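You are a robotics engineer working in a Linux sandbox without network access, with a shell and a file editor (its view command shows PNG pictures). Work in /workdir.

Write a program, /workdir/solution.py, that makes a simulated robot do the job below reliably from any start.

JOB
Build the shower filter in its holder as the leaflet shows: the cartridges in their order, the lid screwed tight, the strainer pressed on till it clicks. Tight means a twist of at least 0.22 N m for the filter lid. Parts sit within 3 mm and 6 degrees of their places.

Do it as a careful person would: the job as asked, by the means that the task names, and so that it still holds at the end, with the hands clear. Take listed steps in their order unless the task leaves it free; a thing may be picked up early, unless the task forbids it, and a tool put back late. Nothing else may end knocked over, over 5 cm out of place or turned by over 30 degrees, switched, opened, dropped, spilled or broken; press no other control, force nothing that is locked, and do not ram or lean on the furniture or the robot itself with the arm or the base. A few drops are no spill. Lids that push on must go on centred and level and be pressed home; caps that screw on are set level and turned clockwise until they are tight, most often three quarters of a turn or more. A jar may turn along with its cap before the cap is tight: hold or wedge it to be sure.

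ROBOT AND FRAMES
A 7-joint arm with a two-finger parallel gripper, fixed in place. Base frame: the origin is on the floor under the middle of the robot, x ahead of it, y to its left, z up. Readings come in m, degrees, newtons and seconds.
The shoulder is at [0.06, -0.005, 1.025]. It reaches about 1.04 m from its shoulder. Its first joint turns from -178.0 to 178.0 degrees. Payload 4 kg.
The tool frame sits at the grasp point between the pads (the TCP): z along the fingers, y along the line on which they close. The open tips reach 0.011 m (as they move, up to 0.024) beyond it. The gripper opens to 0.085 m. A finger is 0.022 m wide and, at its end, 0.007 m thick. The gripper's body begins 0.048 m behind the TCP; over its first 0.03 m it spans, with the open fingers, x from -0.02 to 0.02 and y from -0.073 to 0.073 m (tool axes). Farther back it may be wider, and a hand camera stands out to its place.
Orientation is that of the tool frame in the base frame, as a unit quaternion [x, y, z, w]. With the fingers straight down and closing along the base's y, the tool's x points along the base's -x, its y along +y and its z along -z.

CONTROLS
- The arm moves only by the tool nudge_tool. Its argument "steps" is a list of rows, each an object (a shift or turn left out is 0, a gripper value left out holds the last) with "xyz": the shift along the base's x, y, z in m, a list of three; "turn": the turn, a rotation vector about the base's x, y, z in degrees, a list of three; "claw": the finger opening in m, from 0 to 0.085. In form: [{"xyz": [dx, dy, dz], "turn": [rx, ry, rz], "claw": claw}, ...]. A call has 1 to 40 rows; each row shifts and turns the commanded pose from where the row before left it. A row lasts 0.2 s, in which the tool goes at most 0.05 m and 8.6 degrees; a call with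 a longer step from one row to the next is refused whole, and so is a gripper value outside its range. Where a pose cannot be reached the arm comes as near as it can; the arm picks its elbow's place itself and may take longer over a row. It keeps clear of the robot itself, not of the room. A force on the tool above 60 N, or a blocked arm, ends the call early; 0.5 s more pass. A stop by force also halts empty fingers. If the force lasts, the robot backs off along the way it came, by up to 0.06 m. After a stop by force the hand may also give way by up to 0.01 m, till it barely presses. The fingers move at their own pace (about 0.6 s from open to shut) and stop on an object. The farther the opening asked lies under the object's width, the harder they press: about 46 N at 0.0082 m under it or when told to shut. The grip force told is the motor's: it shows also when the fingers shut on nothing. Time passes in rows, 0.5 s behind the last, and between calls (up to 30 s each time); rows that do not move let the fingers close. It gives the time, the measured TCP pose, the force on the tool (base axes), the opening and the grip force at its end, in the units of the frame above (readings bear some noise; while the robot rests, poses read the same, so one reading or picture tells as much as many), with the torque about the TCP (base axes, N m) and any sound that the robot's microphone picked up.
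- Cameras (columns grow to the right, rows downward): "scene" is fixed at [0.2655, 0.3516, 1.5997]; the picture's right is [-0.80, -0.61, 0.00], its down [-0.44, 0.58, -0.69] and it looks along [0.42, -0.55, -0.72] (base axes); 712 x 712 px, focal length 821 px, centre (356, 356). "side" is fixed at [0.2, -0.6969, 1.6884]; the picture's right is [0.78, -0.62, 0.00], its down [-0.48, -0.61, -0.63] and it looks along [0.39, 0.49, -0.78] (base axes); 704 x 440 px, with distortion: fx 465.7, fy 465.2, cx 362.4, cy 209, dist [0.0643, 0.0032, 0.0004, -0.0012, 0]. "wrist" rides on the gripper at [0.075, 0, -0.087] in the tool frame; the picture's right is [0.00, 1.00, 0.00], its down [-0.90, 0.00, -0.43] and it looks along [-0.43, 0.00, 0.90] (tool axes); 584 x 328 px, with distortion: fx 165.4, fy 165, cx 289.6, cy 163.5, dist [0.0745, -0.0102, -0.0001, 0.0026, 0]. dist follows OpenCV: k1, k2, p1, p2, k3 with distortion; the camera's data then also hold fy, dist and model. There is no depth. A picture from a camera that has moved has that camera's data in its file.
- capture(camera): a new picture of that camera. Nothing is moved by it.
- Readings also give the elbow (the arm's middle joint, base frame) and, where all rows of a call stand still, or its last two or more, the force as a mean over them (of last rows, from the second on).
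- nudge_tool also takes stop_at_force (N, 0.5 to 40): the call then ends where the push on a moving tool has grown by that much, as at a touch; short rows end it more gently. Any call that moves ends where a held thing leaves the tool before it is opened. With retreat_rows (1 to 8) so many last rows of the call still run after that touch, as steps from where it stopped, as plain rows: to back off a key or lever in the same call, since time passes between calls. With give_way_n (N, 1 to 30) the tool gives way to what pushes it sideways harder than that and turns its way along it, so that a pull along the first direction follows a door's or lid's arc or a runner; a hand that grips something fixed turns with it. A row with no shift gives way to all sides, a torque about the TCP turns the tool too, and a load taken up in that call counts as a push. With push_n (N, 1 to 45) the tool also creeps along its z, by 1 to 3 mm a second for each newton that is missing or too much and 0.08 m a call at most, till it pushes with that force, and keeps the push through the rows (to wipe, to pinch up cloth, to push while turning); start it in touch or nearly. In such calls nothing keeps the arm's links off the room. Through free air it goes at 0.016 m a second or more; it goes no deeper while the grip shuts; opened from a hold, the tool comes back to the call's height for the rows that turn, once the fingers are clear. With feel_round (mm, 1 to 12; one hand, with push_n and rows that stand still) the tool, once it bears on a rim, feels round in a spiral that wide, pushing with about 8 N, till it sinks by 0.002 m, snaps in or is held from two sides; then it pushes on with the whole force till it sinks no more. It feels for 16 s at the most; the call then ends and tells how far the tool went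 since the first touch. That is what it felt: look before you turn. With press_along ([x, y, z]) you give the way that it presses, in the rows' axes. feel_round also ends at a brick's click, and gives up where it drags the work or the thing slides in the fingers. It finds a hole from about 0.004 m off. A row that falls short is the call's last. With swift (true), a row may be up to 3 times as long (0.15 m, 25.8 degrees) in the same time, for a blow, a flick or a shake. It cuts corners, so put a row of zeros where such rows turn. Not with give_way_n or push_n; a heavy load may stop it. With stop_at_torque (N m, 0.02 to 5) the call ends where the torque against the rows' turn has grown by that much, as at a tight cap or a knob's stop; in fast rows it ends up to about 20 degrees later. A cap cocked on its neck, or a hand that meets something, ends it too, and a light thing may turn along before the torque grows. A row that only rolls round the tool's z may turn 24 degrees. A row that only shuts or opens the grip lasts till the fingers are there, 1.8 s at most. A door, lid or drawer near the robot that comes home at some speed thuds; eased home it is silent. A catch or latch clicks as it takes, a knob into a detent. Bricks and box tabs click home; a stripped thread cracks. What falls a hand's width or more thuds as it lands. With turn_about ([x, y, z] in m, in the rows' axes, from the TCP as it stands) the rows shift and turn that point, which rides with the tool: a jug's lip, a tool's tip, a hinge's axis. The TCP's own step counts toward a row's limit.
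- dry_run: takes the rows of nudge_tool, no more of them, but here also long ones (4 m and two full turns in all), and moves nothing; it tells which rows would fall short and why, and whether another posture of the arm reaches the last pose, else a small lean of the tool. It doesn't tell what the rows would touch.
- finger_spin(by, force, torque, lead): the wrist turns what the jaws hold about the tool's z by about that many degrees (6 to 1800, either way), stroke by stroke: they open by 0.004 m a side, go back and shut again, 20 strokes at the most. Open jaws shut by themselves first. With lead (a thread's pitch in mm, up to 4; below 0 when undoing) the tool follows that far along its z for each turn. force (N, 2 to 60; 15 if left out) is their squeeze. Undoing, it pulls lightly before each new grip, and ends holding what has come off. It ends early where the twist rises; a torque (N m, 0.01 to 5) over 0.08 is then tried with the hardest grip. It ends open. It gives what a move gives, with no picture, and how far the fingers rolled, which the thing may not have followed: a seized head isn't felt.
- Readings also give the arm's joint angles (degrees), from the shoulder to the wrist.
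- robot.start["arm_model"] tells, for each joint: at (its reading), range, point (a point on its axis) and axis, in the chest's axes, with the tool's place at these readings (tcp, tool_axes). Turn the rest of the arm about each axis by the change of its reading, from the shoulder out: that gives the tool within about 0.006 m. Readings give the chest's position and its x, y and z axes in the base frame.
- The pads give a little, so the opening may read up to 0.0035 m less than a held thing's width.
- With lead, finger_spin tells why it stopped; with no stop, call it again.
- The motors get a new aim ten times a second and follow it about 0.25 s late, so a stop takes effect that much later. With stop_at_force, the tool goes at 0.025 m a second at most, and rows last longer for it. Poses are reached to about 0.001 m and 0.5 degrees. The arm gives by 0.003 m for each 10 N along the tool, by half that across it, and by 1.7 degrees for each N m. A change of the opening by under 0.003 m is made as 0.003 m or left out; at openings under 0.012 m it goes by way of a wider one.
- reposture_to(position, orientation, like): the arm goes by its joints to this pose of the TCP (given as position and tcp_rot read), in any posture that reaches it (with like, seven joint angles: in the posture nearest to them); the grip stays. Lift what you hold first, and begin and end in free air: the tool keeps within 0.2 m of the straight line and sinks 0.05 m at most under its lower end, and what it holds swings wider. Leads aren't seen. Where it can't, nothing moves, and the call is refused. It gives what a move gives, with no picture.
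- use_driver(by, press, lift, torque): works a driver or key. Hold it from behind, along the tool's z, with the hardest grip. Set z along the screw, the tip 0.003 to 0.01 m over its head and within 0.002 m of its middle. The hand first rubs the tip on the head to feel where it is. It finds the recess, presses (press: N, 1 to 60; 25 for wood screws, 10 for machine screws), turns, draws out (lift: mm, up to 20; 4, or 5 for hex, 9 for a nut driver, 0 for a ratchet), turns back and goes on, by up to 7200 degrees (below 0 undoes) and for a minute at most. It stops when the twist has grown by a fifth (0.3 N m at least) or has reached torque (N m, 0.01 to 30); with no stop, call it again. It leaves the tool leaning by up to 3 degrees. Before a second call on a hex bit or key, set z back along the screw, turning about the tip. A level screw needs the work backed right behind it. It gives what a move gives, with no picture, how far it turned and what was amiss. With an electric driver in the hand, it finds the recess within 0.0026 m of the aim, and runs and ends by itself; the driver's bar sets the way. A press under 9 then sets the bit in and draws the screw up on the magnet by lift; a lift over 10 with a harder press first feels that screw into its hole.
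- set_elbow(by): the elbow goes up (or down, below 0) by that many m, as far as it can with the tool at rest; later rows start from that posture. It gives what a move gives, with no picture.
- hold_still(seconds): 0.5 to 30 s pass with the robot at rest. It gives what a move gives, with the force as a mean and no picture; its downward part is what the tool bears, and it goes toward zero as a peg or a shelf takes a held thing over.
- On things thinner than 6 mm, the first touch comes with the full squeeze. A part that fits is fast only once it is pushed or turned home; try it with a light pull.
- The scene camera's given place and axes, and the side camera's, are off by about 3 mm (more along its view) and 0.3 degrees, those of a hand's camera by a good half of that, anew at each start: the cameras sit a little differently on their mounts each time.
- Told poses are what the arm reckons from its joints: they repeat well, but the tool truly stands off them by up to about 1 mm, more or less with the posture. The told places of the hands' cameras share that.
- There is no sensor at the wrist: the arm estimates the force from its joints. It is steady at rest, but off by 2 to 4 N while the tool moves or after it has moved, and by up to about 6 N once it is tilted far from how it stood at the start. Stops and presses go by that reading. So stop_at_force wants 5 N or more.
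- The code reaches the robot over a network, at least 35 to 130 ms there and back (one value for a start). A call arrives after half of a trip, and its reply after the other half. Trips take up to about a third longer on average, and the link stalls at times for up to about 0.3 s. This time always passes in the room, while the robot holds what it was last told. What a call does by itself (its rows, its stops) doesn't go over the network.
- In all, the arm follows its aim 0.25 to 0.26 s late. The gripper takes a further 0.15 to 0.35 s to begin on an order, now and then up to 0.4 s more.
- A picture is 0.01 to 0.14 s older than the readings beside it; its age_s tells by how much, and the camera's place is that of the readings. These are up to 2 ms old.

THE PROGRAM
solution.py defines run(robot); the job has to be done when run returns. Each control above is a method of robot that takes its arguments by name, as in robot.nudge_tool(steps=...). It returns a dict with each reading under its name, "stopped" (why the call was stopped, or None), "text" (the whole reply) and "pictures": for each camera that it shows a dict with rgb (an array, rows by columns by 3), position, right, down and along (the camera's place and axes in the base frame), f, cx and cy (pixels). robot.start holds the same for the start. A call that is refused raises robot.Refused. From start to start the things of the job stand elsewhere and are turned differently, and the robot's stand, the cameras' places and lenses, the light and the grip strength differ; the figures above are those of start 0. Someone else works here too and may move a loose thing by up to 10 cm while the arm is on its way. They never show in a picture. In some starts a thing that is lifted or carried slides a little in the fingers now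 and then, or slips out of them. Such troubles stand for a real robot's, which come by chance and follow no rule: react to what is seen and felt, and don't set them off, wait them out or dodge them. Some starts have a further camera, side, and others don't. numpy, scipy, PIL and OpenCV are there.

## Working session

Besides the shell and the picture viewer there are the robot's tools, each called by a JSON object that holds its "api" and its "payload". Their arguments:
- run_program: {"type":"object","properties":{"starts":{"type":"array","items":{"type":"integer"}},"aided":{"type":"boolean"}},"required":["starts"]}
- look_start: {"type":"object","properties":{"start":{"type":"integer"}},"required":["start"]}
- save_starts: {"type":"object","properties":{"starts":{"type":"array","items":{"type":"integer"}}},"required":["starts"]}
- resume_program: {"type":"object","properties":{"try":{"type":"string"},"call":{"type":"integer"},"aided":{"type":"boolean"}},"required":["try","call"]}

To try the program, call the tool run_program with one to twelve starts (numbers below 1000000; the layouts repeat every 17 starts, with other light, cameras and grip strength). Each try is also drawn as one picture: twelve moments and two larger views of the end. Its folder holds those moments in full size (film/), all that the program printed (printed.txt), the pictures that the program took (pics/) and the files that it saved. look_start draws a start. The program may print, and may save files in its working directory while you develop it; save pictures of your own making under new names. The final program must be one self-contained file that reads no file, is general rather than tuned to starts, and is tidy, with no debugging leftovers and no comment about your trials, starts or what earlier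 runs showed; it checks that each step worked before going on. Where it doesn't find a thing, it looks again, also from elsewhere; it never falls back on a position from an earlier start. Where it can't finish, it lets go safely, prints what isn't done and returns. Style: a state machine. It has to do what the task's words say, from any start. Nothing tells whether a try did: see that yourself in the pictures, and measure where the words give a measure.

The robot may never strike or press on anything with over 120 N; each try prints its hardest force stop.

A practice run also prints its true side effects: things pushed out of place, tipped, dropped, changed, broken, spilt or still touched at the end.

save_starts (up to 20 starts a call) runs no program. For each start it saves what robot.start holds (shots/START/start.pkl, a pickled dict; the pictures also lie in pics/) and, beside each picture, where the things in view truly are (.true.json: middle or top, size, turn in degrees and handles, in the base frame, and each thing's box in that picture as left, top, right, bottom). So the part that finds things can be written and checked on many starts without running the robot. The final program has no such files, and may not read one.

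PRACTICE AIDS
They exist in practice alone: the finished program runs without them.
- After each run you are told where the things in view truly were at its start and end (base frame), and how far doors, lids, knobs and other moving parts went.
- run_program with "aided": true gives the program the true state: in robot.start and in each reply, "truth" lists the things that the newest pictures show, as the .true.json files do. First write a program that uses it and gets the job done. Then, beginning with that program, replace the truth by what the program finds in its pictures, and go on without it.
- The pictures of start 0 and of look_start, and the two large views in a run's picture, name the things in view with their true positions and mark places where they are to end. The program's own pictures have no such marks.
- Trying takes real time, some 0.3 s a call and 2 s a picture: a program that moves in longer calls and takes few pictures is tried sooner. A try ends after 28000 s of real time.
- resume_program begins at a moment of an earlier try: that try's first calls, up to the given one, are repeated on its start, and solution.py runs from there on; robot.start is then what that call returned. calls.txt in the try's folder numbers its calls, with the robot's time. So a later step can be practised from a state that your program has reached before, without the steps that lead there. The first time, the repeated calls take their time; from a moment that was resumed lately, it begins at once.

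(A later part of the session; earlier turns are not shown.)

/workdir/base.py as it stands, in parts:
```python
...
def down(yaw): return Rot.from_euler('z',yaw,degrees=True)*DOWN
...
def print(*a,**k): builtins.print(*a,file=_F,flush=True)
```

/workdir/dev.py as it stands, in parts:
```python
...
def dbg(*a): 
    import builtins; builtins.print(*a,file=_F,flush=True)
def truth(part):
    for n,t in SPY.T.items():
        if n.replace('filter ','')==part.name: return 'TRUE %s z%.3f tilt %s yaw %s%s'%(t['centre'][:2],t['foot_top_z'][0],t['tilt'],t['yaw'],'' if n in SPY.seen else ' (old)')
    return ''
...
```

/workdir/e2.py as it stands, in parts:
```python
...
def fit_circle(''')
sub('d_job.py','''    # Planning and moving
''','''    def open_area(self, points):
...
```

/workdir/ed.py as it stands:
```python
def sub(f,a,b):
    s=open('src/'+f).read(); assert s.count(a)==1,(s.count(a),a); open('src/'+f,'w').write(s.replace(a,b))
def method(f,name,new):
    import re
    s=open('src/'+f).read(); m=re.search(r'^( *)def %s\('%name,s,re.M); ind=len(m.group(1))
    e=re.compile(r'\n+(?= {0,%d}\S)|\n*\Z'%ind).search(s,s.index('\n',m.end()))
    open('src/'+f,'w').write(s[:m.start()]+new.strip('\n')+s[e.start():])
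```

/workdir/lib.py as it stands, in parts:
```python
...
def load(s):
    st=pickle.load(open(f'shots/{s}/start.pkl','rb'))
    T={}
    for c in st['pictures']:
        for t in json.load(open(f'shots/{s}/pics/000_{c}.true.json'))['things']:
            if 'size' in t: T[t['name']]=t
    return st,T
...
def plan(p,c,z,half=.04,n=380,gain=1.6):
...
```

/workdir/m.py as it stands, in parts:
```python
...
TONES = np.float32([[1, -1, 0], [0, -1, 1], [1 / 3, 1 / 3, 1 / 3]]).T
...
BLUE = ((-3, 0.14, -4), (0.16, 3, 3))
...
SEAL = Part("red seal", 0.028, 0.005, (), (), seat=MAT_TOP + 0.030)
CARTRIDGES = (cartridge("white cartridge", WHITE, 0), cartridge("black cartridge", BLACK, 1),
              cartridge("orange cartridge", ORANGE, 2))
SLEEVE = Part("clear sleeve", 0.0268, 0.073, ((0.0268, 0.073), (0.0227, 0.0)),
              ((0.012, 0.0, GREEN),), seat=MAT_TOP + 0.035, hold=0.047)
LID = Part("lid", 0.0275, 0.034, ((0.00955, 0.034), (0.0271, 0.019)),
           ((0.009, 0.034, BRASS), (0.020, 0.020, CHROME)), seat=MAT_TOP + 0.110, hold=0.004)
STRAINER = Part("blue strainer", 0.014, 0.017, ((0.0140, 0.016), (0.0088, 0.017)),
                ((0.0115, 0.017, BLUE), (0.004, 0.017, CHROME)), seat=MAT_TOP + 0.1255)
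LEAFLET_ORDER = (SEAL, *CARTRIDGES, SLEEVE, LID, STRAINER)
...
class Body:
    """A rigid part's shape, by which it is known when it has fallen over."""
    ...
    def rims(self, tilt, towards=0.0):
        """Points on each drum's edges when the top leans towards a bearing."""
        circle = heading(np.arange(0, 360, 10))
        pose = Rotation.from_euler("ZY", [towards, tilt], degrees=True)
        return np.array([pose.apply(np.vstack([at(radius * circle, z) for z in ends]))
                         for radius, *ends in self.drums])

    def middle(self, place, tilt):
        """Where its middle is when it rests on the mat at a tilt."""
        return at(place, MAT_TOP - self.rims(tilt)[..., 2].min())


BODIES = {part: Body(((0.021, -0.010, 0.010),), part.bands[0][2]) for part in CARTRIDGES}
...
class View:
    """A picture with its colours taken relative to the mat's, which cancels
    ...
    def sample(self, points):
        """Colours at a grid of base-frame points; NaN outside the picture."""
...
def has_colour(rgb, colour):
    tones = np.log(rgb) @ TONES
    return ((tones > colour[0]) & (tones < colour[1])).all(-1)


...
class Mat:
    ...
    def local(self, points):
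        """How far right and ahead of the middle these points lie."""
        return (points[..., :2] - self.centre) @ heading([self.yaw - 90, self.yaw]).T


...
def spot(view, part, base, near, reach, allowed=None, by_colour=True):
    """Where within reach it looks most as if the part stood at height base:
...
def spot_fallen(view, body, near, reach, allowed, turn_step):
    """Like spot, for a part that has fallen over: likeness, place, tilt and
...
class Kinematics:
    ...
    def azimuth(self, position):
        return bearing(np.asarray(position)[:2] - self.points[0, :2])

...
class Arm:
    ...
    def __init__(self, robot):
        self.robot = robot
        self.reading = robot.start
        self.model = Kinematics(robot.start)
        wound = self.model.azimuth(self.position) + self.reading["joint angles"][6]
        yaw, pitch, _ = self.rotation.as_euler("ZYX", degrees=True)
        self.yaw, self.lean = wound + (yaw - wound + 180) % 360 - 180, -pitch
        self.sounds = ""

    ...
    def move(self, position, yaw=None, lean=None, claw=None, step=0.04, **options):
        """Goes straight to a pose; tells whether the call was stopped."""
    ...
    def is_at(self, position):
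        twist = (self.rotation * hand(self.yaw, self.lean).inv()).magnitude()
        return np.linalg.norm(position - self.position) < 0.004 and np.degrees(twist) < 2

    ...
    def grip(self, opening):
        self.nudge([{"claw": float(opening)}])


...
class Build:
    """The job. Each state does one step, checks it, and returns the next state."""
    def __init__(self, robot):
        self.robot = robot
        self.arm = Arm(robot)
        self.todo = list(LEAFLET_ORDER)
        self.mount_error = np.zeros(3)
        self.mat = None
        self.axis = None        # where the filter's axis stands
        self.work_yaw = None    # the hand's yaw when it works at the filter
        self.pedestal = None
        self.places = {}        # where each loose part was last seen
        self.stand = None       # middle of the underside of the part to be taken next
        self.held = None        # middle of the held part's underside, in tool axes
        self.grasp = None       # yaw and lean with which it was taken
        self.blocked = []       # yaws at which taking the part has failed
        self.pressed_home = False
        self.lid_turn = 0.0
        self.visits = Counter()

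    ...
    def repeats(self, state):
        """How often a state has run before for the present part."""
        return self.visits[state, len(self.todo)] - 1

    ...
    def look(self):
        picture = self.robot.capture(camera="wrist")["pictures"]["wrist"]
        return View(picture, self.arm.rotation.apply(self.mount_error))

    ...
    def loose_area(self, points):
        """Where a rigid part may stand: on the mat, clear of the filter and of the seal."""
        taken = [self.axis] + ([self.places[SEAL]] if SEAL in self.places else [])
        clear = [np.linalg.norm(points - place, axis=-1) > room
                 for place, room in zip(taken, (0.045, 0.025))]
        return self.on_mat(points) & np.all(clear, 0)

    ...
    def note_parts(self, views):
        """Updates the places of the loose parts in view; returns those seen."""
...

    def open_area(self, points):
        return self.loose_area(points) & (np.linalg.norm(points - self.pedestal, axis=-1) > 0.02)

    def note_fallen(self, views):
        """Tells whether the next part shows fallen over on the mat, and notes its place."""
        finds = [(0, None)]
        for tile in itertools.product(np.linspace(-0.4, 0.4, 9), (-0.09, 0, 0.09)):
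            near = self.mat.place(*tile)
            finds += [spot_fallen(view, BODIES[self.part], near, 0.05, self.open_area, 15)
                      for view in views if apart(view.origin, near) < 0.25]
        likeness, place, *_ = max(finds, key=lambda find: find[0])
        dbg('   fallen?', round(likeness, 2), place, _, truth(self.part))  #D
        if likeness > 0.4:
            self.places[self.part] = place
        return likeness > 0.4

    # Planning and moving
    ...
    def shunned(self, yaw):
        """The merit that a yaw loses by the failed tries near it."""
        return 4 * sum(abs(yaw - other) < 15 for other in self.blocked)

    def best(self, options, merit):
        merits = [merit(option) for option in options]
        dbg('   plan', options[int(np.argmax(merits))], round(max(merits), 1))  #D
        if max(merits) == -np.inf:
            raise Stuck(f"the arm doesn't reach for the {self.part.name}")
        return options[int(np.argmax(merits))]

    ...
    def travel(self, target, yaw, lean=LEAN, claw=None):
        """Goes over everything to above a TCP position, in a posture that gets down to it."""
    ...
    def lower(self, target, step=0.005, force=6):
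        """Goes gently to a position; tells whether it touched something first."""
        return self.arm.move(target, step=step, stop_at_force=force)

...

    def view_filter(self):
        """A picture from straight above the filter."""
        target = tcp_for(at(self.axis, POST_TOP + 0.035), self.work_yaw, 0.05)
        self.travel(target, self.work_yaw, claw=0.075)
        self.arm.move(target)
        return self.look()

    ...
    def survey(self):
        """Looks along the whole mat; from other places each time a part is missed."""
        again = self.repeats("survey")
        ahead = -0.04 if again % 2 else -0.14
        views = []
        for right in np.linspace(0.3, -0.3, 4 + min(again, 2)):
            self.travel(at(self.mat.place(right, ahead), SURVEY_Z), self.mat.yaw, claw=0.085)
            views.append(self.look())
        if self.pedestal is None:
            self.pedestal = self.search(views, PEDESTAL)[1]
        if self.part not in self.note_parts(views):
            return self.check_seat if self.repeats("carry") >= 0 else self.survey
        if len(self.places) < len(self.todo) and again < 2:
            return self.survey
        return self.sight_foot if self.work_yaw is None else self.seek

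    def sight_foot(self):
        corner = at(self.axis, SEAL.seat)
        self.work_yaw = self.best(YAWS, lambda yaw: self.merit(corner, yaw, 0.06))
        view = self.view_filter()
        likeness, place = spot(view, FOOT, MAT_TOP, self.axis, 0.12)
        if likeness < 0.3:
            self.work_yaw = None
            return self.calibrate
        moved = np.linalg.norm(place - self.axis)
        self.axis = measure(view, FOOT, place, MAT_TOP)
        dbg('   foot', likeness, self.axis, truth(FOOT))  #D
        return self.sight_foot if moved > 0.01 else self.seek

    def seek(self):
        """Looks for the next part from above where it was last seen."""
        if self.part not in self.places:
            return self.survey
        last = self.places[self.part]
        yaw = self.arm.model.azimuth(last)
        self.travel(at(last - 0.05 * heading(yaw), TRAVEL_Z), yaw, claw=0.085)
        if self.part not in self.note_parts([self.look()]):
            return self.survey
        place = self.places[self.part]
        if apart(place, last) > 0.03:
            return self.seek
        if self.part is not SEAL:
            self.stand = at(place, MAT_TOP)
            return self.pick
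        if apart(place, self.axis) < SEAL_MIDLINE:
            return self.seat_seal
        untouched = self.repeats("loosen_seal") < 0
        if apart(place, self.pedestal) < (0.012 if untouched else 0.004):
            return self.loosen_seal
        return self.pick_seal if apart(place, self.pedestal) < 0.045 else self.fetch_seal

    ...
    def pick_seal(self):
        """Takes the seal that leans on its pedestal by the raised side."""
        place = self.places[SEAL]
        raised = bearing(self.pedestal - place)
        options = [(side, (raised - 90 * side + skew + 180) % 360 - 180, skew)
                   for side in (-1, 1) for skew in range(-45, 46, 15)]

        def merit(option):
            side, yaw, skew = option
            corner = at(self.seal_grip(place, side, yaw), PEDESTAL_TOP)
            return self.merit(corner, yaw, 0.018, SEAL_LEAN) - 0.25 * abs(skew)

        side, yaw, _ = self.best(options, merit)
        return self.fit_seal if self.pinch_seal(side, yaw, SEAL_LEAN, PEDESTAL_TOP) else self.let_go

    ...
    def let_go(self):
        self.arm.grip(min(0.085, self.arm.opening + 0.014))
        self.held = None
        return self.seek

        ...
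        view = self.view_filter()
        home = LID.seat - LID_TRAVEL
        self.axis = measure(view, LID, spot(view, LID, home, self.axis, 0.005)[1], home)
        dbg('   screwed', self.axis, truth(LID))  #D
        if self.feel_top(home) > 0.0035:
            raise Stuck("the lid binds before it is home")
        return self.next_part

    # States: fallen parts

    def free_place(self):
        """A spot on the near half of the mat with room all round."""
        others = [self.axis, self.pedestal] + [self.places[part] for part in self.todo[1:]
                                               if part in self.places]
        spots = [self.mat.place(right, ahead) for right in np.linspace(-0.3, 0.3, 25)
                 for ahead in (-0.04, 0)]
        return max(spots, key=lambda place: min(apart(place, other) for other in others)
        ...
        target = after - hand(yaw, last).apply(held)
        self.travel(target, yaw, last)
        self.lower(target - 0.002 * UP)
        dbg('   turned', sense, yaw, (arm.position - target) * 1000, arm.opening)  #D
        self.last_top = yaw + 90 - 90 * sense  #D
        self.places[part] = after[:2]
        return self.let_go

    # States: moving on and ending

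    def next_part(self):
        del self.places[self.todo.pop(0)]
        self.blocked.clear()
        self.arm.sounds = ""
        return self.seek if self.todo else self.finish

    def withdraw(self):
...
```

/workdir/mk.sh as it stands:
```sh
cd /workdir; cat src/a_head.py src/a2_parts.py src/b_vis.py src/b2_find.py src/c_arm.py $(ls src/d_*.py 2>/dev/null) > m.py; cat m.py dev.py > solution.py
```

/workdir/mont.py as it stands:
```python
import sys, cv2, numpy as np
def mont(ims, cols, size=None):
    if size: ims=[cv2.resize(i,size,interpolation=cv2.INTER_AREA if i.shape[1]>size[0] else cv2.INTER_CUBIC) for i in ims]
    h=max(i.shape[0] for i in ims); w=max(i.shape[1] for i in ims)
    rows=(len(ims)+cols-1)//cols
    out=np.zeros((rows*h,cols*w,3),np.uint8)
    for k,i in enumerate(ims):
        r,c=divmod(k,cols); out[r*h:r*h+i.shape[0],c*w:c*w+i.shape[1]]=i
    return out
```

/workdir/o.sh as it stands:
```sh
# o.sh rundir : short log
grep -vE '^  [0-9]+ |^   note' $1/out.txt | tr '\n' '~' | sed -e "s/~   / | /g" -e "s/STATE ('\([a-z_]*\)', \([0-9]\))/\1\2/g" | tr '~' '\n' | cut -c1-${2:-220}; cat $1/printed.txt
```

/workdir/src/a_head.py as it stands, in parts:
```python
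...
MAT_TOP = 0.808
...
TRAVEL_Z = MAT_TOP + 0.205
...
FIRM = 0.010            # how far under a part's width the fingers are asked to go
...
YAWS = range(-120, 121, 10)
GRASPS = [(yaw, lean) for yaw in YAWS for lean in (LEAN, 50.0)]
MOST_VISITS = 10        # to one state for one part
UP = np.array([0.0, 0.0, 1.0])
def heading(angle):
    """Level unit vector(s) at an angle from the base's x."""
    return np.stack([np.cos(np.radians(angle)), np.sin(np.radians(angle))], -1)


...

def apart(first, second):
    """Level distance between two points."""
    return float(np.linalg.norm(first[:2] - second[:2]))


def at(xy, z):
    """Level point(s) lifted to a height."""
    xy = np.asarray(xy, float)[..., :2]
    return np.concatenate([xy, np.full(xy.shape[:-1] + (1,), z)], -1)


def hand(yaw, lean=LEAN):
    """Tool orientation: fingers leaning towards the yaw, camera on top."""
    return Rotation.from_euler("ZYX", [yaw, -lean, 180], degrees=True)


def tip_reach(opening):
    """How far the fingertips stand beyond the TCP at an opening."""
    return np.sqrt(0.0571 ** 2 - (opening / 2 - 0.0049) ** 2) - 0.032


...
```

```bash
cd /workdir && cat > e3.py <<'E'
from ed import *
method('d_job.py','open_area','''
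    def neighbours(self):
        """Places of the things on the mat other than the next part."""
        return [self.axis, self.pedestal] + [self.places[part] for part in self.todo[1:]
                                             if part in self.places]

    def open_area(self, points):
        distances = [np.linalg.norm(points - place, axis=-1) for place in self.neighbours()]
        return self.loose_area(points) & (np.min(distances, 0) > 0.03)
''')
sub('d_job.py','''        if likeness > 0.4:
            self.places[self.part] = place
        return likeness > 0.4
''','''        if likeness > 0.22:
            self.places[self.part] = place
        return likeness > 0.22
''')
sub('d_job.py','''    def view_filter(self):''','''    def view_place(self, place):
        """A picture from above a place on the mat."""
        yaw = self.arm.model.azimuth(place)
        self.travel(at(place - 0.05 * heading(yaw), TRAVEL_Z), yaw, claw=0.085)
        return self.look()

    def view_filter(self):''')
sub('d_job.py','''        yaw = self.arm.model.azimuth(last)
        self.travel(at(last - 0.05 * heading(yaw), TRAVEL_Z), yaw, claw=0.085)
        if self.part not in self.note_parts([self.look()]):
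''','''        if self.part not in self.note_parts([self.view_place(last)]):
''')
sub('d_job.py','''            return self.check_seat if self.repeats("carry") >= 0 else self.survey
''','''            fallen = self.part in BODIES and self.note_fallen(views)
            return self.sight_fallen if fallen else self.look_elsewhere
''')
sub('d_job.py','''    def sight_foot(self):''','''    def look_elsewhere(self):
        """A part that isn't on the mat may have slipped onto the filter."""
        return self.check_seat if self.repeats("carry") >= 0 else self.survey

    def sight_foot(self):''')
s=open('src/d_job.py').read()
a=s.index('    # States: fallen parts'); b=s.index('    # States: moving on')
s=s[:a]+'''    # States: parts that have fallen over

    def mesh_side(self, axis):
        """The bearing of the lying strainer's top, told by a look at its nearer end."""
        place = self.places[STRAINER]
        nearer = axis + 180 * (heading(axis) @ place > 0)
        view = self.view_place(place + 0.11 * heading(nearer))
        face = Body(((0.004, STRAINER.height / 2),), BLUE).rims(90, nearer)
        blue = has_colour(view.sample(BODIES[STRAINER].middle(place, 90) + face), BLUE)
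        dbg('   end', nearer, blue.mean())  #D
        return nearer + 180 * (blue.mean() > 0.5)

    def sight_fallen(self):
        """Sees how the part lies: its tilt, and the bearings that may count as its top's."""
        part, last = self.part, self.places[self.part]
        likeness, self.places[part], tilt, towards = spot_fallen(
            self.view_place(last), BODIES[part], last, 0.02, self.open_area, 4)
        dbg('   lies', round(likeness, 2), self.places[part], tilt, towards, truth(part))  #D
        if likeness < 0.28:
            return self.look_elsewhere
        if tilt == 180:
            self.lie = tilt, range(0, 360, 30)
        elif part is STRAINER:
            self.lie = tilt, [self.mesh_side(towards)]
        else:
            self.lie = tilt, [towards] if part is LID else [towards, towards + 180]
        return self.turn_up

    def free_place(self):
        """A spot on the mat with room all round, in easy reach."""
        spots = [self.mat.place(right, ahead) for right in np.linspace(-0.3, 0.3, 25)
                 for ahead in (-0.06, -0.02)]
        return max(spots, key=lambda place: -0.3 * np.linalg.norm(place)
                   + min(0.16, *(apart(place, other) for other in self.neighbours())))

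    def turn_up(self):
        """Turns the part's top up by a right angle and sets it down. Where the hand has
        no room or reach for that, it first lays the part down elsewhere."""
        arm, part, body = self.arm, self.part, BODIES[self.part]
        tilt, bearings = self.lie
        before = body.middle(self.places[part], tilt)

        def width(side):
            return part.height if side % 180 else 2 * part.radius

        def merit(middle, yaw, side, lean):
            room = self.merit(middle - 0.010 * UP, yaw, width(side) + 0.012, lean)
            return room + 0.15 * lean

        yaw, side, lean, new_lean = self.best(
            [(wrap(top + grasp[0]), *grasp) for top in bearings for grasp in FALLEN_GRASPS],
            lambda plan: merit(before, *plan[:3]) - self.shunned(plan[0])
            + 0.1 * abs(plan[3] - plan[2]))
        after = body.middle(self.free_place(), tilt - abs(new_lean - lean))

        # The fingertips go past the part's middle, as far as they clear the mat in both poses.
        past, top = hand(yaw, lean).apply([0, 0, 0.010]), at(heading(yaw - side), 0)
        tips = UP * max(past[2], MAT_TOP + 0.0115 - before[2])
        if new_lean != lean:
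            tips += top * max(past @ top, MAT_TOP + 0.0115 - after[2])
        held = tip_reach(width(side)) * UP - hand(yaw, lean).inv().apply(tips)
        target = before - hand(yaw, lean).apply(held)
        self.travel(target, yaw, lean, claw=min(width(side) + 0.016, 0.085))
        self.lower(target)
        if arm.is_at(target):
            arm.grip(width(side) - FIRM)
        if not -0.0035 < arm.opening - width(side) < 0.006:
            self.blocked.append(yaw)
            return self.let_go

        def handy(yaw):
            from_ahead = abs(wrap(yaw - side - arm.model.azimuth(after)))
            return merit(after, yaw, side, new_lean) + (new_lean == lean) * min(from_ahead, 110) / 5

        yaw = self.best(YAWS, handy)
        target = after - hand(yaw, new_lean).apply(held)
        self.travel(target, yaw, new_lean)
        self.lower(target - 0.002 * UP)
        dbg('   turned', (arm.position - target) * 1000, arm.opening)  #D
        self.places[part] = after[:2]
        return self.let_go

'''+s[b:]
s=s.replace('''        self.blocked = []       #''','''        self.lie = None         # how it lies if it has fallen over
        self.blocked = []       #''')
s=s.replace("(raised - 90 * side + skew + 180) % 360 - 180","wrap(raised - 90 * side + skew)")
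open('src/d_job.py','w').write(s)
sub('a_head.py','''MOST_VISITS = 10 ''','''# For a fallen part: the hand's yaw from the part's top, and its lean before and after.
FALLEN_GRASPS = [(180, 55, -35), (0, -35, 55)] + [
    (side, lean, lean) for side in (0, 90, 180, 270) for lean in (10, 35)]
MOST_VISITS = 16 ''')
sub('a_head.py','''def apart(''','''def wrap(angle):
    return (angle + 180) % 360 - 180


def apart(''')
sub('c_arm.py','wound + (yaw - wound + 180) % 360 - 180','wound + wrap(yaw - wound)')
E
python3 e3.py; sh mk.sh; cat > xt.py <<'E'
# practice harness: lets each part fall askew, then runs the recovery till it stands again
def run(robot):
    B=Build(robot); s=B.find_workplace
    while s!=B.seek: s=s()
    arm=B.arm; rng=np.random.default_rng(int(abs(B.axis[0])*1e5)); B.places.pop(SEAL,None)
    for part in (STRAINER,LID,CARTRIDGES[rng.integers(3)],SLEEVE):
        B.todo=[part]+[q for q in LEAFLET_ORDER if q is not part]; B.visits.clear(); B.blocked.clear()
        s=B.seek
        while s!=B.carry: s=s()
        p=B.free_place(); p=B.mat.place(B.mat.local(p)[0],0); az=arm.model.azimuth(p)
        yaw=az+rng.choice([-1,1])*rng.uniform(85,100)
        B.travel(at(p,MAT_TOP+.09),yaw,-38); arm.move(at(p,MAT_TOP+rng.uniform(.09,.12)),lean=rng.uniform(-62,-45)); B.let_go(); B.places[part]=p
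        dbg('DROPPED',part.name); s=B.seek
        for n in range(30):
            if s==B.pick: break
            B.visits[s.__name__,7]+=1; dbg('STATE',(s.__name__,7)); s=s()
        dbg('RESULT',part.name,n,truth(part))
E
cat m.py xt.py dev.py > solution.py
```

```text
(no output)
```

{"api": "run_program", "payload": {"starts": [304,307], "aided": true}}

```text
start 304: the program did not end by itself; ended at 11967 s after 7705 calls; force stops 0; side effects: none; picture: runs/042_start304/film.png
truly, at the start (base frame, m): red seal middle [0.578, 0.07, 0.819], turned -84.0 degrees; white filter cartridge middle [0.55, -0.28, 0.818], turned 22.0 degrees; black filter cartridge middle [0.435, 0.027, 0.818], turned 165.0 degrees; orange filter cartridge middle [0.478, -0.276, 0.818], turned 121.0 degrees; clear sleeve middle [0.539, 0.289, 0.844], turned -11.0 degrees; filter lid middle [0.519, -0.389, 0.825], turned -131.0 degrees; blue strainer middle [0.498, -0.147, 0.816], turned 98.0 degrees
truly, at the end (base frame, m): red seal middle [0.578, 0.07, 0.819], turned -84.0 degrees; white filter cartridge middle [0.55, -0.28, 0.818], turned 22.0 degrees; black filter cartridge middle [0.435, 0.027, 0.818], turned 165.0 degrees; orange filter cartridge middle [0.478, -0.276, 0.818], turned 121.0 degrees; clear sleeve middle [0.539, 0.289, 0.844], turned -11.0 degrees; filter lid middle [0.519, -0.389, 0.825], turned -131.0 degrees; blue strainer middle [0.498, -0.147, 0.816], turned 98.0 degrees; spare toothbrush head middle [0.672, 0.231, 0.838], turned -84.0 degrees; spare toothbrush head middle [0.675, 0.201, 0.838], turned -84.0 degrees; tweezers middle [0.674, 0.307, 0.803], turned -4.0 degrees; pacifier middle [0.662, 0.416, 0.823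], turned -84.0 degrees; filter foot middle [0.554, -0.084, 0.868], turned -84.0 degrees; eyelash curler middle [0.74, 0.299, 0.803], turned 14.0 degrees; filter work board middle [0.539, -0.085, 0.812], turned -84.0 degrees; teething ring middle [0.733, 0.413, 0.806], turned -84.0 degrees; filter leaflet middle [0.757, -0.062, 0.933], turned -84.0 degrees
truly, parts that move: dabber dish slides from 0 (shut) to 4 (open) mm: -0 at the start, -0 to -0 on the way, -0 at the end; nail care drawer slides from 0 (shut) to 425 (open) mm: 0 at the start, 0 to 0 on the way, 0 at the end

start 307: the program did not end by itself; ended at 25125 s after 16590 calls; force stops 0; side effects: none; picture: runs/042_start307/film.png
truly, at the start (base frame, m): red seal middle [0.686, 0.02, 0.819], turned -96.0 degrees; white filter cartridge middle [0.569, -0.192, 0.818], turned -14.0 degrees; black filter cartridge middle [0.579, 0.064, 0.818], turned -27.0 degrees; orange filter cartridge middle [0.517, -0.101, 0.818], turned 168.0 degrees; clear sleeve middle [0.699, 0.162, 0.844], turned 22.0 degrees; filter lid middle [0.613, -0.416, 0.825], turned 163.0 degrees; blue strainer middle [0.547, -0.272, 0.816], turned 94.0 degrees
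truly, at the end (base frame, m): red seal middle [0.686, 0.02, 0.819], turned -96.0 degrees; white filter cartridge middle [0.569, -0.192, 0.818], turned -14.0 degrees; black filter cartridge middle [0.579, 0.064, 0.818], turned -27.0 degrees; orange filter cartridge middle [0.517, -0.101, 0.818], turned 168.0 degrees; clear sleeve middle [0.699, 0.162, 0.844], turned 22.0 degrees; filter lid middle [0.613, -0.416, 0.825], turned 163.0 degrees; blue strainer middle [0.547, -0.272, 0.816], turned 94.0 degrees; spare toothbrush head middle [0.811, 0.158, 0.838], turned -96.0 degrees; spare toothbrush head middle [0.808, 0.128, 0.838], turned -96.0 degrees; tweezers middle [0.828, 0.232, 0.803], turned -16.0 degrees; pacifier middle [0.839, 0.341, 0.823], turned -96.0 degrees; filter foot middle [0.631, -0.126, 0.868], turned -96.0 degrees; eyelash curler middle [0.891, 0.21, 0.803], turned 2.0 degrees; filter work board middle [0.616, -0.124, 0.812], turned -96.0 degrees; teething ring middle [0.908, 0.324, 0.806], turned -96.0 degrees; filter leaflet middle [0.834, -0.146, 0.933], turned -96.0 degrees
truly, parts that move: dabber dish slides from 0 (shut) to 4 (open) mm: -0 at the start, -0 to -0 on the way, -0 at the end; nail care drawer slides from 0 (shut) to 425 (open) mm: 0 at the start, 0 to 0 on the way, 0 at the end
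```

```bash
cd /workdir && cp final_v1.py solution.py; for d in runs/042_*; do echo == $d; sh o.sh $d 230 | sed -n '/DROPPED/,$p' | grep -vE '^(seek|let_go)7$'; done
```

```text
== runs/042_start304
== runs/042_start307
```

```bash
cd /workdir; cmp solution.py final_v1.py && echo "solution = final_v1"; df -h . | tail -1; du -sh runs/042_*; for d in runs/042_*; do grep "note blue" $d/out.txt | head -3; grep "fallen?" $d/out.txt | head -2;  grep " lies " $d/out.txt | head -2; sed -n '200,206p' $d/out.txt | cut -c1-80; done
```

```text
solution = final_v1
/dev/vda        252G  8.3G   73G  11% /
814M	runs/042_start304
1.4G	runs/042_start307
   note blue strainer 0.74 [ 0.5   -0.146]
   note blue strainer 0.73 [ 0.5   -0.146]
   note blue strainer 0.74 [ 0.5   -0.146]
   note orange cartridge 0.22 [ 0.479 -0.275]
   note clear sleeve 0.34 [0.541 0.288]
   note lid 0.44 [ 0.521 -0.391]
   note blue strainer 0.73 [ 0.5   -0.147]
  119 survey/travel/can_follow dry_run {'stopped': None, 'text': 'every row is i
  120 survey/travel/move t 176.3 [0.5344, -0.3875, 1.0379] F [-2.1, 1.6, -1.5] M
  121 survey/look PIC 40 wrist
   note blue strainer 0.0 [ 0.713 -0.382]
   note blue strainer 0.0 [ 0.731 -0.326]
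   note blue strainer 0.0 [ 0.564 -0.295]
   note orange cartridge 0.78 [ 0.519 -0.102]
   note clear sleeve 0.45 [0.7   0.162]
   note lid 0.57 [ 0.614 -0.419]
   note blue strainer 0.0 [ 0.753 -0.165]
  119 survey/travel/can_follow dry_run {'stopped': None, 'text': 'every row is i
  120 survey/travel/move t 176.0 [0.5471, -0.4201, 1.0377] F [-1.9, 3.9, 1.5] M 
  121 survey/look PIC 40 wrist
```

```bash
cd /workdir && rm -rf runs/042_start304/pics runs/042_start307/pics runs/042_*/log.pkl; python3 - <<'E'
s=open('/workdir/dev.py').read()
s=s.replace("            s.n+=1\n","            s.n+=1\n            if s.n>1500: raise RuntimeError('practice call limit')\n")
open('/workdir/dev.py','w').write(s)
E
grep -n "call limit" dev.py; cat > t3.py <<'E'
import pickle,numpy as np,glob
exec(open('m.py').read())
for f in sorted(glob.glob('runs/03[25]*/log.pkl')+glob.glob('runs/04[01]*/log.pkl')):
    try: L=pickle.load(open(f,'rb'))
    except Exception: continue
    A={0:[],180:[]}
    for who,p in L:
        t=p['truth'].get('blue strainer')
        if not t or 'blue strainer' not in p['seen'] or t['tilt'] not in A or t['centre'][2]>.82 or who not in('survey/look','seek/look','shots/look'): continue
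        v=View(p); c=np.array(t['centre'])
        if apart(c,v.origin)>.16: continue
        l,pl=spot(v,STRAINER,MAT_TOP,c[:2],.01,by_colour=False)
        if l>.4: A[t['tilt']].append(np.median(np.log(v.sample(at(pl+.004*heading(np.arange(0,360,20)),MAT_TOP+.017)[None])[0])@TONES,0))
    for k,a in A.items():
        if a: print(f[5:17],k,len(a),np.min(a,0).round(2),np.max(a,0).round(2))
E
timeout 500 python3 t3.py
```

```text
25:            if s.n>1500: raise RuntimeError('practice call limit')
032_start11/ 0 9 [ 0.27 -0.03 -0.28] [ 0.3   0.02 -0.16]
032_start12/ 0 3 [ 0.22  0.01 -0.17] [ 0.28  0.14 -0.08]
032_start13/ 0 2 [ 0.3  -0.05 -0.2 ] [ 0.32 -0.04 -0.18]
032_start15/ 0 3 [ 0.29 -0.02 -0.21] [0.3  0.   0.01]
032_start16/ 0 3 [ 0.26 -0.01 -0.27] [ 0.28  0.07 -0.11]
032_start6/l 0 1 [ 0.28  0.06 -0.22] [ 0.28  0.06 -0.22]
035_start102 0 2 [ 0.28 -0.02 -0.26] [ 0.31  0.02 -0.21]
035_start103 0 3 [ 0.3  -0.03 -0.29] [ 0.32  0.01 -0.18]
035_start104 0 2 [ 0.29 -0.05 -0.22] [ 0.3  -0.05 -0.16]
035_start105 0 4 [ 0.25 -0.01 -0.28] [0.29 0.06 0.07]
035_start106 0 7 [ 0.28 -0.03 -0.23] [ 0.31  0.01 -0.07]
035_start107 0 4 [ 0.28 -0.02 -0.24] [ 0.3   0.02 -0.13]
035_start108 0 1 [ 0.31  0.02 -0.25] [ 0.31  0.02 -0.25]
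035_start109 0 2 [ 0.27  0.02 -0.18] [ 0.28  0.08 -0.13]
035_start110 0 3 [ 0.26 -0.01 -0.13] [0.29 0.06 0.03]
035_start111 0 2 [ 0.28 -0.   -0.29] [ 0.29  0.03 -0.27]
035_start112 0 6 [ 0.27 -0.03 -0.23] [0.29 0.05 0.01]
040_start300 0 2 [ 0.28  0.   -0.19] [ 0.29  0.02 -0.11]
040_start301 0 3 [ 0.26  0.01 -0.17] [ 0.29  0.1  -0.1 ]
040_start302 0 2 [ 0.28 -0.06 -0.29] [ 0.3  -0.01 -0.25]
040_start303 0 3 [ 0.28 -0.04 -0.22] [0.32 0.01 0.11]
040_start304 0 3 [ 0.24 -0.   -0.15] [0.29 0.08 0.11]
040_start305 0 4 [ 0.27 -0.04 -0.29] [ 0.3  -0.01 -0.04]
040_start306 0 3 [ 0.24 -0.01 -0.19] [ 0.31  0.08 -0.16]
040_start307 0 4 [ 0.28 -0.03 -0.26] [ 0.29  0.02 -0.11]
040_start308 0 2 [ 0.29 -0.03 -0.24] [ 0.3  -0.03 -0.19]
040_start309 0 6 [ 0.26 -0.   -0.28] [0.3  0.09 0.02]
040_start310 0 5 [ 0.24 -0.03 -0.26] [ 0.31  0.09 -0.1 ]
040_start311 0 5 [ 0.25 -0.   -0.2 ] [0.29 0.07 0.04]
041_start300 0 6 [ 0.29 -0.02 -0.24] [ 0.31  0.01 -0.07]
041_start300 180 3 [-0.32  0.54 -1.46] [-0.26  0.59 -0.95]
041_start306 0 5 [ 0.28 -0.03 -0.19] [ 0.32  0.01 -0.17]
```

```bash
cd /workdir && grep -E "note blue|STATE" runs/040_start307/out.txt | head -8; grep -nE "note blue" runs/042_start307/out.txt | awk '{print $5}' | sort | uniq -c; cat > t4.py <<'E'
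import pickle,numpy as np
from lib import plan
exec(open('m.py').read())
L=pickle.load(open('runs/040_start307/log.pkl','rb'))
for who,p in L[4:8]:
    v=View(p); c=np.array([.547,-.272])
    print(who,round(apart(c,v.origin),2),spot(v,STRAINER,MAT_TOP,c,.01,by_colour=False),spot(v,STRAINER,MAT_TOP,c,.01),spot(v,STRAINER,MAT_TOP,v.origin[:2],.28))
    pl=spot(v,STRAINER,MAT_TOP,c,.01,by_colour=False)[1]
    print((np.log(v.sample(at(pl+.004*heading(np.arange(0,360,60)),MAT_TOP+.017)[None])[0])@TONES).round(2).tolist())
E
timeout 200 python3 t4.py
```

```text
STATE ('find_workplace', 7)
STATE ('calibrate', 7)
STATE ('survey', 7)
   note blue strainer 0.72 [ 0.548 -0.273]
STATE ('sight_foot', 7)
STATE ('seek', 7)
   note blue strainer 0.0 [ 0.735 -0.241]
STATE ('loosen_seal', 7)
   1841 0.0
survey/look 0.16 (np.float32(0.72455907), array([ 0.55013313, -0.27242443])) (np.float32(0.72455907), array([ 0.55013313, -0.27242443])) (np.float32(0.72044307), array([ 0.54996058, -0.27309117]))
[[0.25999999046325684, 0.07000000029802322, -0.05999999865889549], [0.23999999463558197, 0.10000000149011612, 0.05000000074505806], [0.23999999463558197, 0.10000000149011612, 0.07000000029802322], [0.25, 0.07000000029802322, -0.05000000074505806], [0.27000001072883606, 0.029999999329447746, -0.10000000149011612], [0.2800000011920929, 0.019999999552965164, -0.10999999940395355]]
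survey/look 0.09 (np.float32(0.6887853), array([ 0.54916784, -0.2734104 ])) (np.float32(0.6887853), array([ 0.54916784, -0.2734104 ])) (np.float32(0.71373546), array([ 0.54991463, -0.27407279]))
[[0.2800000011920929, 0.019999999552965164, -0.25999999046325684], [0.27000001072883606, 0.029999999329447746, -0.1899999976158142], [0.27000001072883606, 0.03999999910593033, -0.20000000298023224], [0.27000001072883606, 0.019999999552965164, -0.25999999046325684], [0.30000001192092896, -0.0, -0.2800000011920929], [0.30000001192092896, -0.0, -0.28999999165534973]]
survey/look 0.26 (np.float32(0.70646334), array([ 0.5479526 , -0.27462346])) (np.float32(0.70646334), array([ 0.5479526 , -0.27462346])) (np.float32(0.71559227), array([ 0.54833773, -0.27490326]))
[[0.27000001072883606, 0.029999999329447746, -0.17000000178813934], [0.27000001072883606, 0.03999999910593033, -0.12999999523162842], [0.25, 0.05000000074505806, -0.14000000059604645], [0.25999999046325684, 0.019999999552965164, -0.17000000178813934], [0.27000001072883606, -0.009999999776482582, -0.17000000178813934], [0.2800000011920929, -0.0, -0.18000000715255737]]
survey/look 0.46 (np.float32(0.67538816), array([ 0.54657557, -0.27598198])) (np.float32(0.67538816), array([ 0.54657557, -0.27598198])) (np.float32(0.0), array([ 0.2143, -0.1199]))
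[[0.2800000011920929, 0.019999999552965164, -0.1599999964237213], [0.28999999165534973, -0.0, -0.17000000178813934], [0.28999999165534973, 0.009999999776482582, -0.1599999964237213], [0.28999999165534973, 0.009999999776482582, -0.12999999523162842], [0.28999999165534973, -0.019999999552965164, -0.11999999731779099], [0.2800000011920929, 0.009999999776482582, -0.12999999523162842]]
```

```bash
cd /workdir && grep -vE "can_follow" runs/042_start307/out.txt | head -42 | cut -c1-230; echo; grep -E "mount" runs/040_start307/out.txt | cut -c1-250; ls runs/042_start307 runs/042_start307/film | head -20
```

```text
  1 find_workplace/reposture t 6.5 [0.4793, -0.1074, 1.0381] F [-2.5, 2.0, 0.8] M [-0.28, -0.48, -0.35] w 0.0853 0.0 J [-21, -2, 0, 121, -18, 28, 28] 
  2 find_workplace/reposture/move t 7.3 [0.4794, -0.1073, 1.0378] F [-2.5, 2.0, 0.8] M [-0.28, -0.49, -0.34] w 0.0853 0.1 J [-20, -2, 0, 121, -18, 28, 28] 
  3 calibrate/grip t 8.2 [0.4794, -0.1073, 1.0378] F [-2.5, 2.0, 0.8] M [-0.28, -0.49, -0.34] w 0.0853 0.0 J [-20, -2, 0, 121, -18, 28, 28] 
  4 calibrate/move t 9.0 [0.4788, -0.1055, 1.038] F [-1.8, 0.9, 0.8] M [-0.2, -0.25, -0.23] w 0.0853 0.0 J [-20, -2, 0, 121, -17, 27, 27] 
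  5 calibrate/look PIC 0 wrist
  6 calibrate/move t 10.4 [0.5196, -0.1113, 1.0373] F [0.0, 4.3, -0.2] M [-0.41, -0.22, -0.69] w 0.0853 0.0 J [-19, 3, -1, 115, -16, 27, 25] 
  7 calibrate/look PIC 1 wrist
  8 calibrate/move t 11.4 [0.559, -0.1149, 1.0388] F [-2.7, 3.2, -0.2] M [-0.39, -0.55, -0.31] w 0.0853 0.1 J [-17, 8, 0, 109, -13, 28, 21] 
  9 calibrate/look PIC 2 wrist
  10 calibrate/look PIC 3 wrist
   mount [[-2.0, 0.5, -1.8], [-0.8, 0.7, -2.3], [-0.6, -0.0, -0.9]] Mat(centre=array([ 0.6184, -0.1251]), yaw=-5.890625) 0.46732122 [ 0.6322 -0.1267]
  12 survey/travel/move t 14.3 [0.5474, -0.4202, 1.0377] F [-2.5, 2.4, 1.7] M [-0.24, -0.44, -0.24] w 0.0853 0.0 J [-52, 30, 0, 78, -32, 51, 63] 
  13 survey/look PIC 4 wrist
  15 survey/travel/move t 16.8 [0.5789, -0.1198, 1.0379] F [-0.8, 3.0, 0.3] M [-0.53, -0.3, -0.28] w 0.0853 0.1 J [-15, 10, 1, 107, -13, 28, 20] 
  16 survey/look PIC 5 wrist
  18 survey/travel/move t 19.3 [0.6096, 0.1761, 1.0381] F [-1.1, 0.8, -0.2] M [-0.11, -0.36, -0.16] w 0.0853 0.1 J [34, 18, 9, 96, 24, 37, -48] 
  19 survey/look PIC 6 wrist
   note red seal 0.78 [0.688 0.02 ]
   note white cartridge 0.76 [ 0.572 -0.192]
   note black cartridge 0.49 [0.581 0.066]
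   note orange cartridge 0.78 [ 0.518 -0.102]
   note clear sleeve 0.46 [0.699 0.162]
   note lid 0.57 [ 0.613 -0.419]
   note blue strainer 0.0 [ 0.713 -0.382]
  21 survey/travel/move t 27.7 [0.5478, -0.418, 1.0382] F [-1.9, 1.7, 0.9] M [-0.04, -0.45, -0.43] w 0.0853 0.1 J [-51, 29, 1, 78, -33, 51, 63] 
  22 survey/look PIC 7 wrist
  24 survey/travel/move t 30.9 [0.5784, -0.1229, 1.0377] F [0.2, 1.5, 0.3] M [-0.21, -0.08, -0.15] w 0.0853 0.0 J [-15, 10, 1, 106, -15, 28, 23] 
  25 survey/look PIC 8 wrist
  27 survey/travel/move t 33.6 [0.6092, 0.1778, 1.0371] F [-1.1, 2.8, 1.0] M [-0.48, -0.42, -0.38] w 0.0853 0.1 J [35, 18, 11, 96, 24, 37, -48] 
  28 survey/look PIC 9 wrist
   note red seal 0.79 [0.687 0.018]
   note white cartridge 0.76 [ 0.572 -0.192]
   note black cartridge 0.57 [0.582 0.066]
   note orange cartridge 0.79 [ 0.518 -0.101]
   note clear sleeve 0.44 [0.699 0.161]
   note lid 0.51 [ 0.614 -0.419]
   note blue strainer 0.0 [ 0.731 -0.326]
  30 survey/travel/move t 41.9 [0.5488, -0.4187, 1.0406] F [1.2, 0.1, 0.4] M [0.18, 0.11, 0.06] w 0.0853 0.2 J [-52, 29, 0, 78, -32, 51, 61] 
  31 survey/look PIC 10 wrist
  33 survey/travel/move t 45.1 [0.5788, -0.1221, 1.0367] F [-2.9, 2.0, 0.1] M [-0.19, -0.54, -0.36] w 0.0853 0.0 J [-16, 10, 1, 107, -14, 27, 21] 
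  34 survey/look PIC 11 wrist
  36 survey/travel/move t 47.5 [0.6088, 0.1774, 1.0392] F [-1.0, 0.2, -0.4] M [0.12, -0.21, -0.13] w 0.0853 0.0 J [34, 18, 9, 95, 24, 38, -47] 

   mount [[-2.0, 0.5, -1.8], [-0.7, 0.8, -2.2], [-1.0, -0.4, -0.5]] Mat(centre=array([ 0.6186, -0.1252]), yaw=-5.906150817871094) 0.469072 [ 0.632 -0.126]
runs/042_start307:
calls.txt
film
film.png
out.txt
printed.txt
solution.py

runs/042_start307/film:
00_0s.png
01_284s.png
02_1027s.png
03_2626s.png
04_3981s.png
05_6017s.png
06_8627s.png
07_10598s.png
08_13019s.png
09_16844s.png
10_20691s.png
```

```bash
cd /workdir && cat > xt.py <<'E'
# practice harness: lets each part fall askew, then runs the recovery till it stands again
def run(robot):
    B=Build(robot); arm=B.arm
    def until(s,end):
        for n in range(40):
            if s==end: return n
            B.visits[s.__name__,7]+=1; dbg('STATE',(s.__name__,7))
            if B.visits['survey',7]>8: break
            s=s()
        return -1
    until(B.find_workplace,B.seek)
    rng=np.random.default_rng(int(abs(B.axis[0])*1e5))
    for part in (STRAINER,LID,CARTRIDGES[rng.integers(3)],SLEEVE):
        B.todo=[part]+[q for q in LEAFLET_ORDER if q is not part]; B.visits.clear(); B.blocked.clear()
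        try:
            if until(B.seek,B.carry)<0: continue
            p=B.free_place(); p=B.mat.place(B.mat.local(p)[0],-.02); az=arm.model.azimuth(p)
            yaw=az+(1 if az<0 else -1)*rng.uniform(90,110)
            B.travel(at(p,MAT_TOP+.09),yaw,-38); arm.move(at(p,MAT_TOP+rng.uniform(.09,.12)),lean=rng.uniform(-62,-45)); B.let_go(); B.places[part]=p
            dbg('DROPPED',part.name)
            dbg('RESULT',part.name,until(B.seek,B.pick),truth(part))
        except Stuck as e:
            dbg('RESULT',part.name,'STUCK',e); B.let_go()
E
sh mk.sh; cat m.py xt.py dev.py > solution.py; cat > r.sh <<'E'
for d in runs/$1_*; do echo == $d; sh o.sh $d 230 | sed -n '/DROPPED\|RESULT/,$p' | grep -vE '^(seek|let_go)7$|^pick7' | sed -e 's/ z0\.[0-9]*//'; done
E
```

```text
(no output)
```

{"api": "run_program", "payload": {"starts": [304,307], "aided": true}}

```text
start 304: the program ran to its end; ended at 501 s after 297 calls; force stops 0; side effects: none; picture: runs/043_start304/film.png
truly, at the start (base frame, m): red seal middle [0.578, 0.07, 0.819], turned -84.0 degrees; white filter cartridge middle [0.55, -0.28, 0.818], turned 22.0 degrees; black filter cartridge middle [0.435, 0.027, 0.818], turned 165.0 degrees; orange filter cartridge middle [0.478, -0.276, 0.818], turned 121.0 degrees; clear sleeve middle [0.539, 0.289, 0.844], turned -11.0 degrees; filter lid middle [0.519, -0.389, 0.825], turned -131.0 degrees; blue strainer middle [0.498, -0.147, 0.816], turned 98.0 degrees
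truly, at the end (base frame, m): red seal middle [0.578, 0.07, 0.819], turned -84.0 degrees; white filter cartridge middle [0.55, -0.28, 0.818], turned 22.0 degrees; black filter cartridge middle [0.434, 0.028, 0.818], turned 166.0 degrees; orange filter cartridge middle [0.504, 0.037, 0.818], turned 35.0 degrees; clear sleeve middle [0.479, -0.044, 0.844], turned 50.0 degrees; filter lid middle [0.526, -0.214, 0.825], turned -76.0 degrees; blue strainer middle [0.455, 0.18, 0.816], turned 98.0 degrees; filter foot middle [0.555, -0.084, 0.868], turned -84.0 degrees; filter work board middle [0.54, -0.085, 0.812], turned -84.0 degrees; filter leaflet middle [0.757, -0.062, 0.933], turned -84.0 degrees; spare toothbrush head middle [0.675, 0.201, 0.838], turned -84.0 degrees; spare toothbrush head middle [0.672, 0.231, 0.838], turned -84.0 degrees; nail care drawer middle [0.658, -0.173, 0.659], slid to 0.0 (shut 0.0, open 0.425)
truly, parts that move: dabber dish slides from 0 (shut) to 4 (open) mm: -0 at the start, -0 to -0 on the way, -0 at the end; nail care drawer slides from 0 (shut) to 425 (open) mm: 0 at the start, 0 to 0 on the way, 0 at the end; roller set lid turns from 0 (shut) to 92 (open) degrees: -0 at the start, -0 to -0 on the way, -0 at the end; hair styling drawer slides from 0 (shut) to 425 (open) mm: 0 at the start, 0 to 0 on the way, 0 at the end; makeup drawer slides from 0 (shut) to 425 (open) mm: 0 at the start, 0 to 0 on the way, 0 at the end; sanitizer start button slides from 0 (shut) to 2 (open) mm: -0 at the start, -0 to -0 on the way, -0 at the end

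start 307: the program ran to its end; ended at 857 s after 452 calls; force stops 0; side effects: spare head1 tipped; spare head2 tipped; spare head2 was pushed out of place; spare head1 was pushed out of place; picture: runs/043_start307/film.png
truly, at the start (base frame, m): red seal middle [0.686, 0.02, 0.819], turned -96.0 degrees; white filter cartridge middle [0.569, -0.192, 0.818], turned -14.0 degrees; black filter cartridge middle [0.579, 0.064, 0.818], turned -27.0 degrees; orange filter cartridge middle [0.517, -0.101, 0.818], turned 168.0 degrees; clear sleeve middle [0.699, 0.162, 0.844], turned 22.0 degrees; filter lid middle [0.613, -0.416, 0.825], turned 163.0 degrees; blue strainer middle [0.547, -0.272, 0.816], turned 94.0 degrees
truly, at the end (base frame, m): red seal middle [0.686, 0.02, 0.819], turned -96.0 degrees; white filter cartridge middle [0.569, -0.192, 0.818], turned -14.0 degrees; black filter cartridge middle [0.579, 0.064, 0.818], turned -27.0 degrees; orange filter cartridge middle [0.573, -0.052, 0.818], turned -75.0 degrees; clear sleeve middle [0.537, -0.416, 0.844], turned -61.0 degrees; filter lid middle [0.59, 0.18, 0.825], turned -130.0 degrees; blue strainer middle [0.537, -0.318, 0.816], turned 45.0 degrees; dabber dish middle [0.764, -0.425, 0.89], slid to -0.0 (shut 0.0, open 0.004); polish remover dabber middle [0.764, -0.425, 0.841], turned -96.0 degrees; filter foot middle [0.631, -0.125, 0.868], turned -96.0 degrees; gel pot lid middle [0.753, -0.535, 0.827], turned -96.0 degrees; filter work board middle [0.616, -0.124, 0.812], turned -96.0 degrees; gel polish pot middle [0.753, -0.535, 0.811], turned -96.0 degrees; first false fingernail middle [0.746, -0.602, 0.82], turned -96.0 degrees; second false fingernail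 middle [0.745, -0.618, 0.82], turned -96.0 degrees; nail gel brush middle [0.816, -0.501, 0.805], turned -1.0 degrees
truly, parts that move: dabber dish slides from 0 (shut) to 4 (open) mm: -0 at the start, -0 to -0 on the way, -0 at the end; nail care drawer slides from 0 (shut) to 425 (open) mm: 0 at the start, 0 to 0 on the way, 0 at the end; roller set lid turns from 0 (shut) to 92 (open) degrees: -0 at the start, -0 to -0 on the way, -0 at the end; makeup drawer slides from 0 (shut) to 425 (open) mm: 0 at the start, 0 to 0 on the way, 0 at the end; sanitizer start button slides from 0 (shut) to 2 (open) mm: -0 at the start, -0 to -0 on the way, -0 at the end
```

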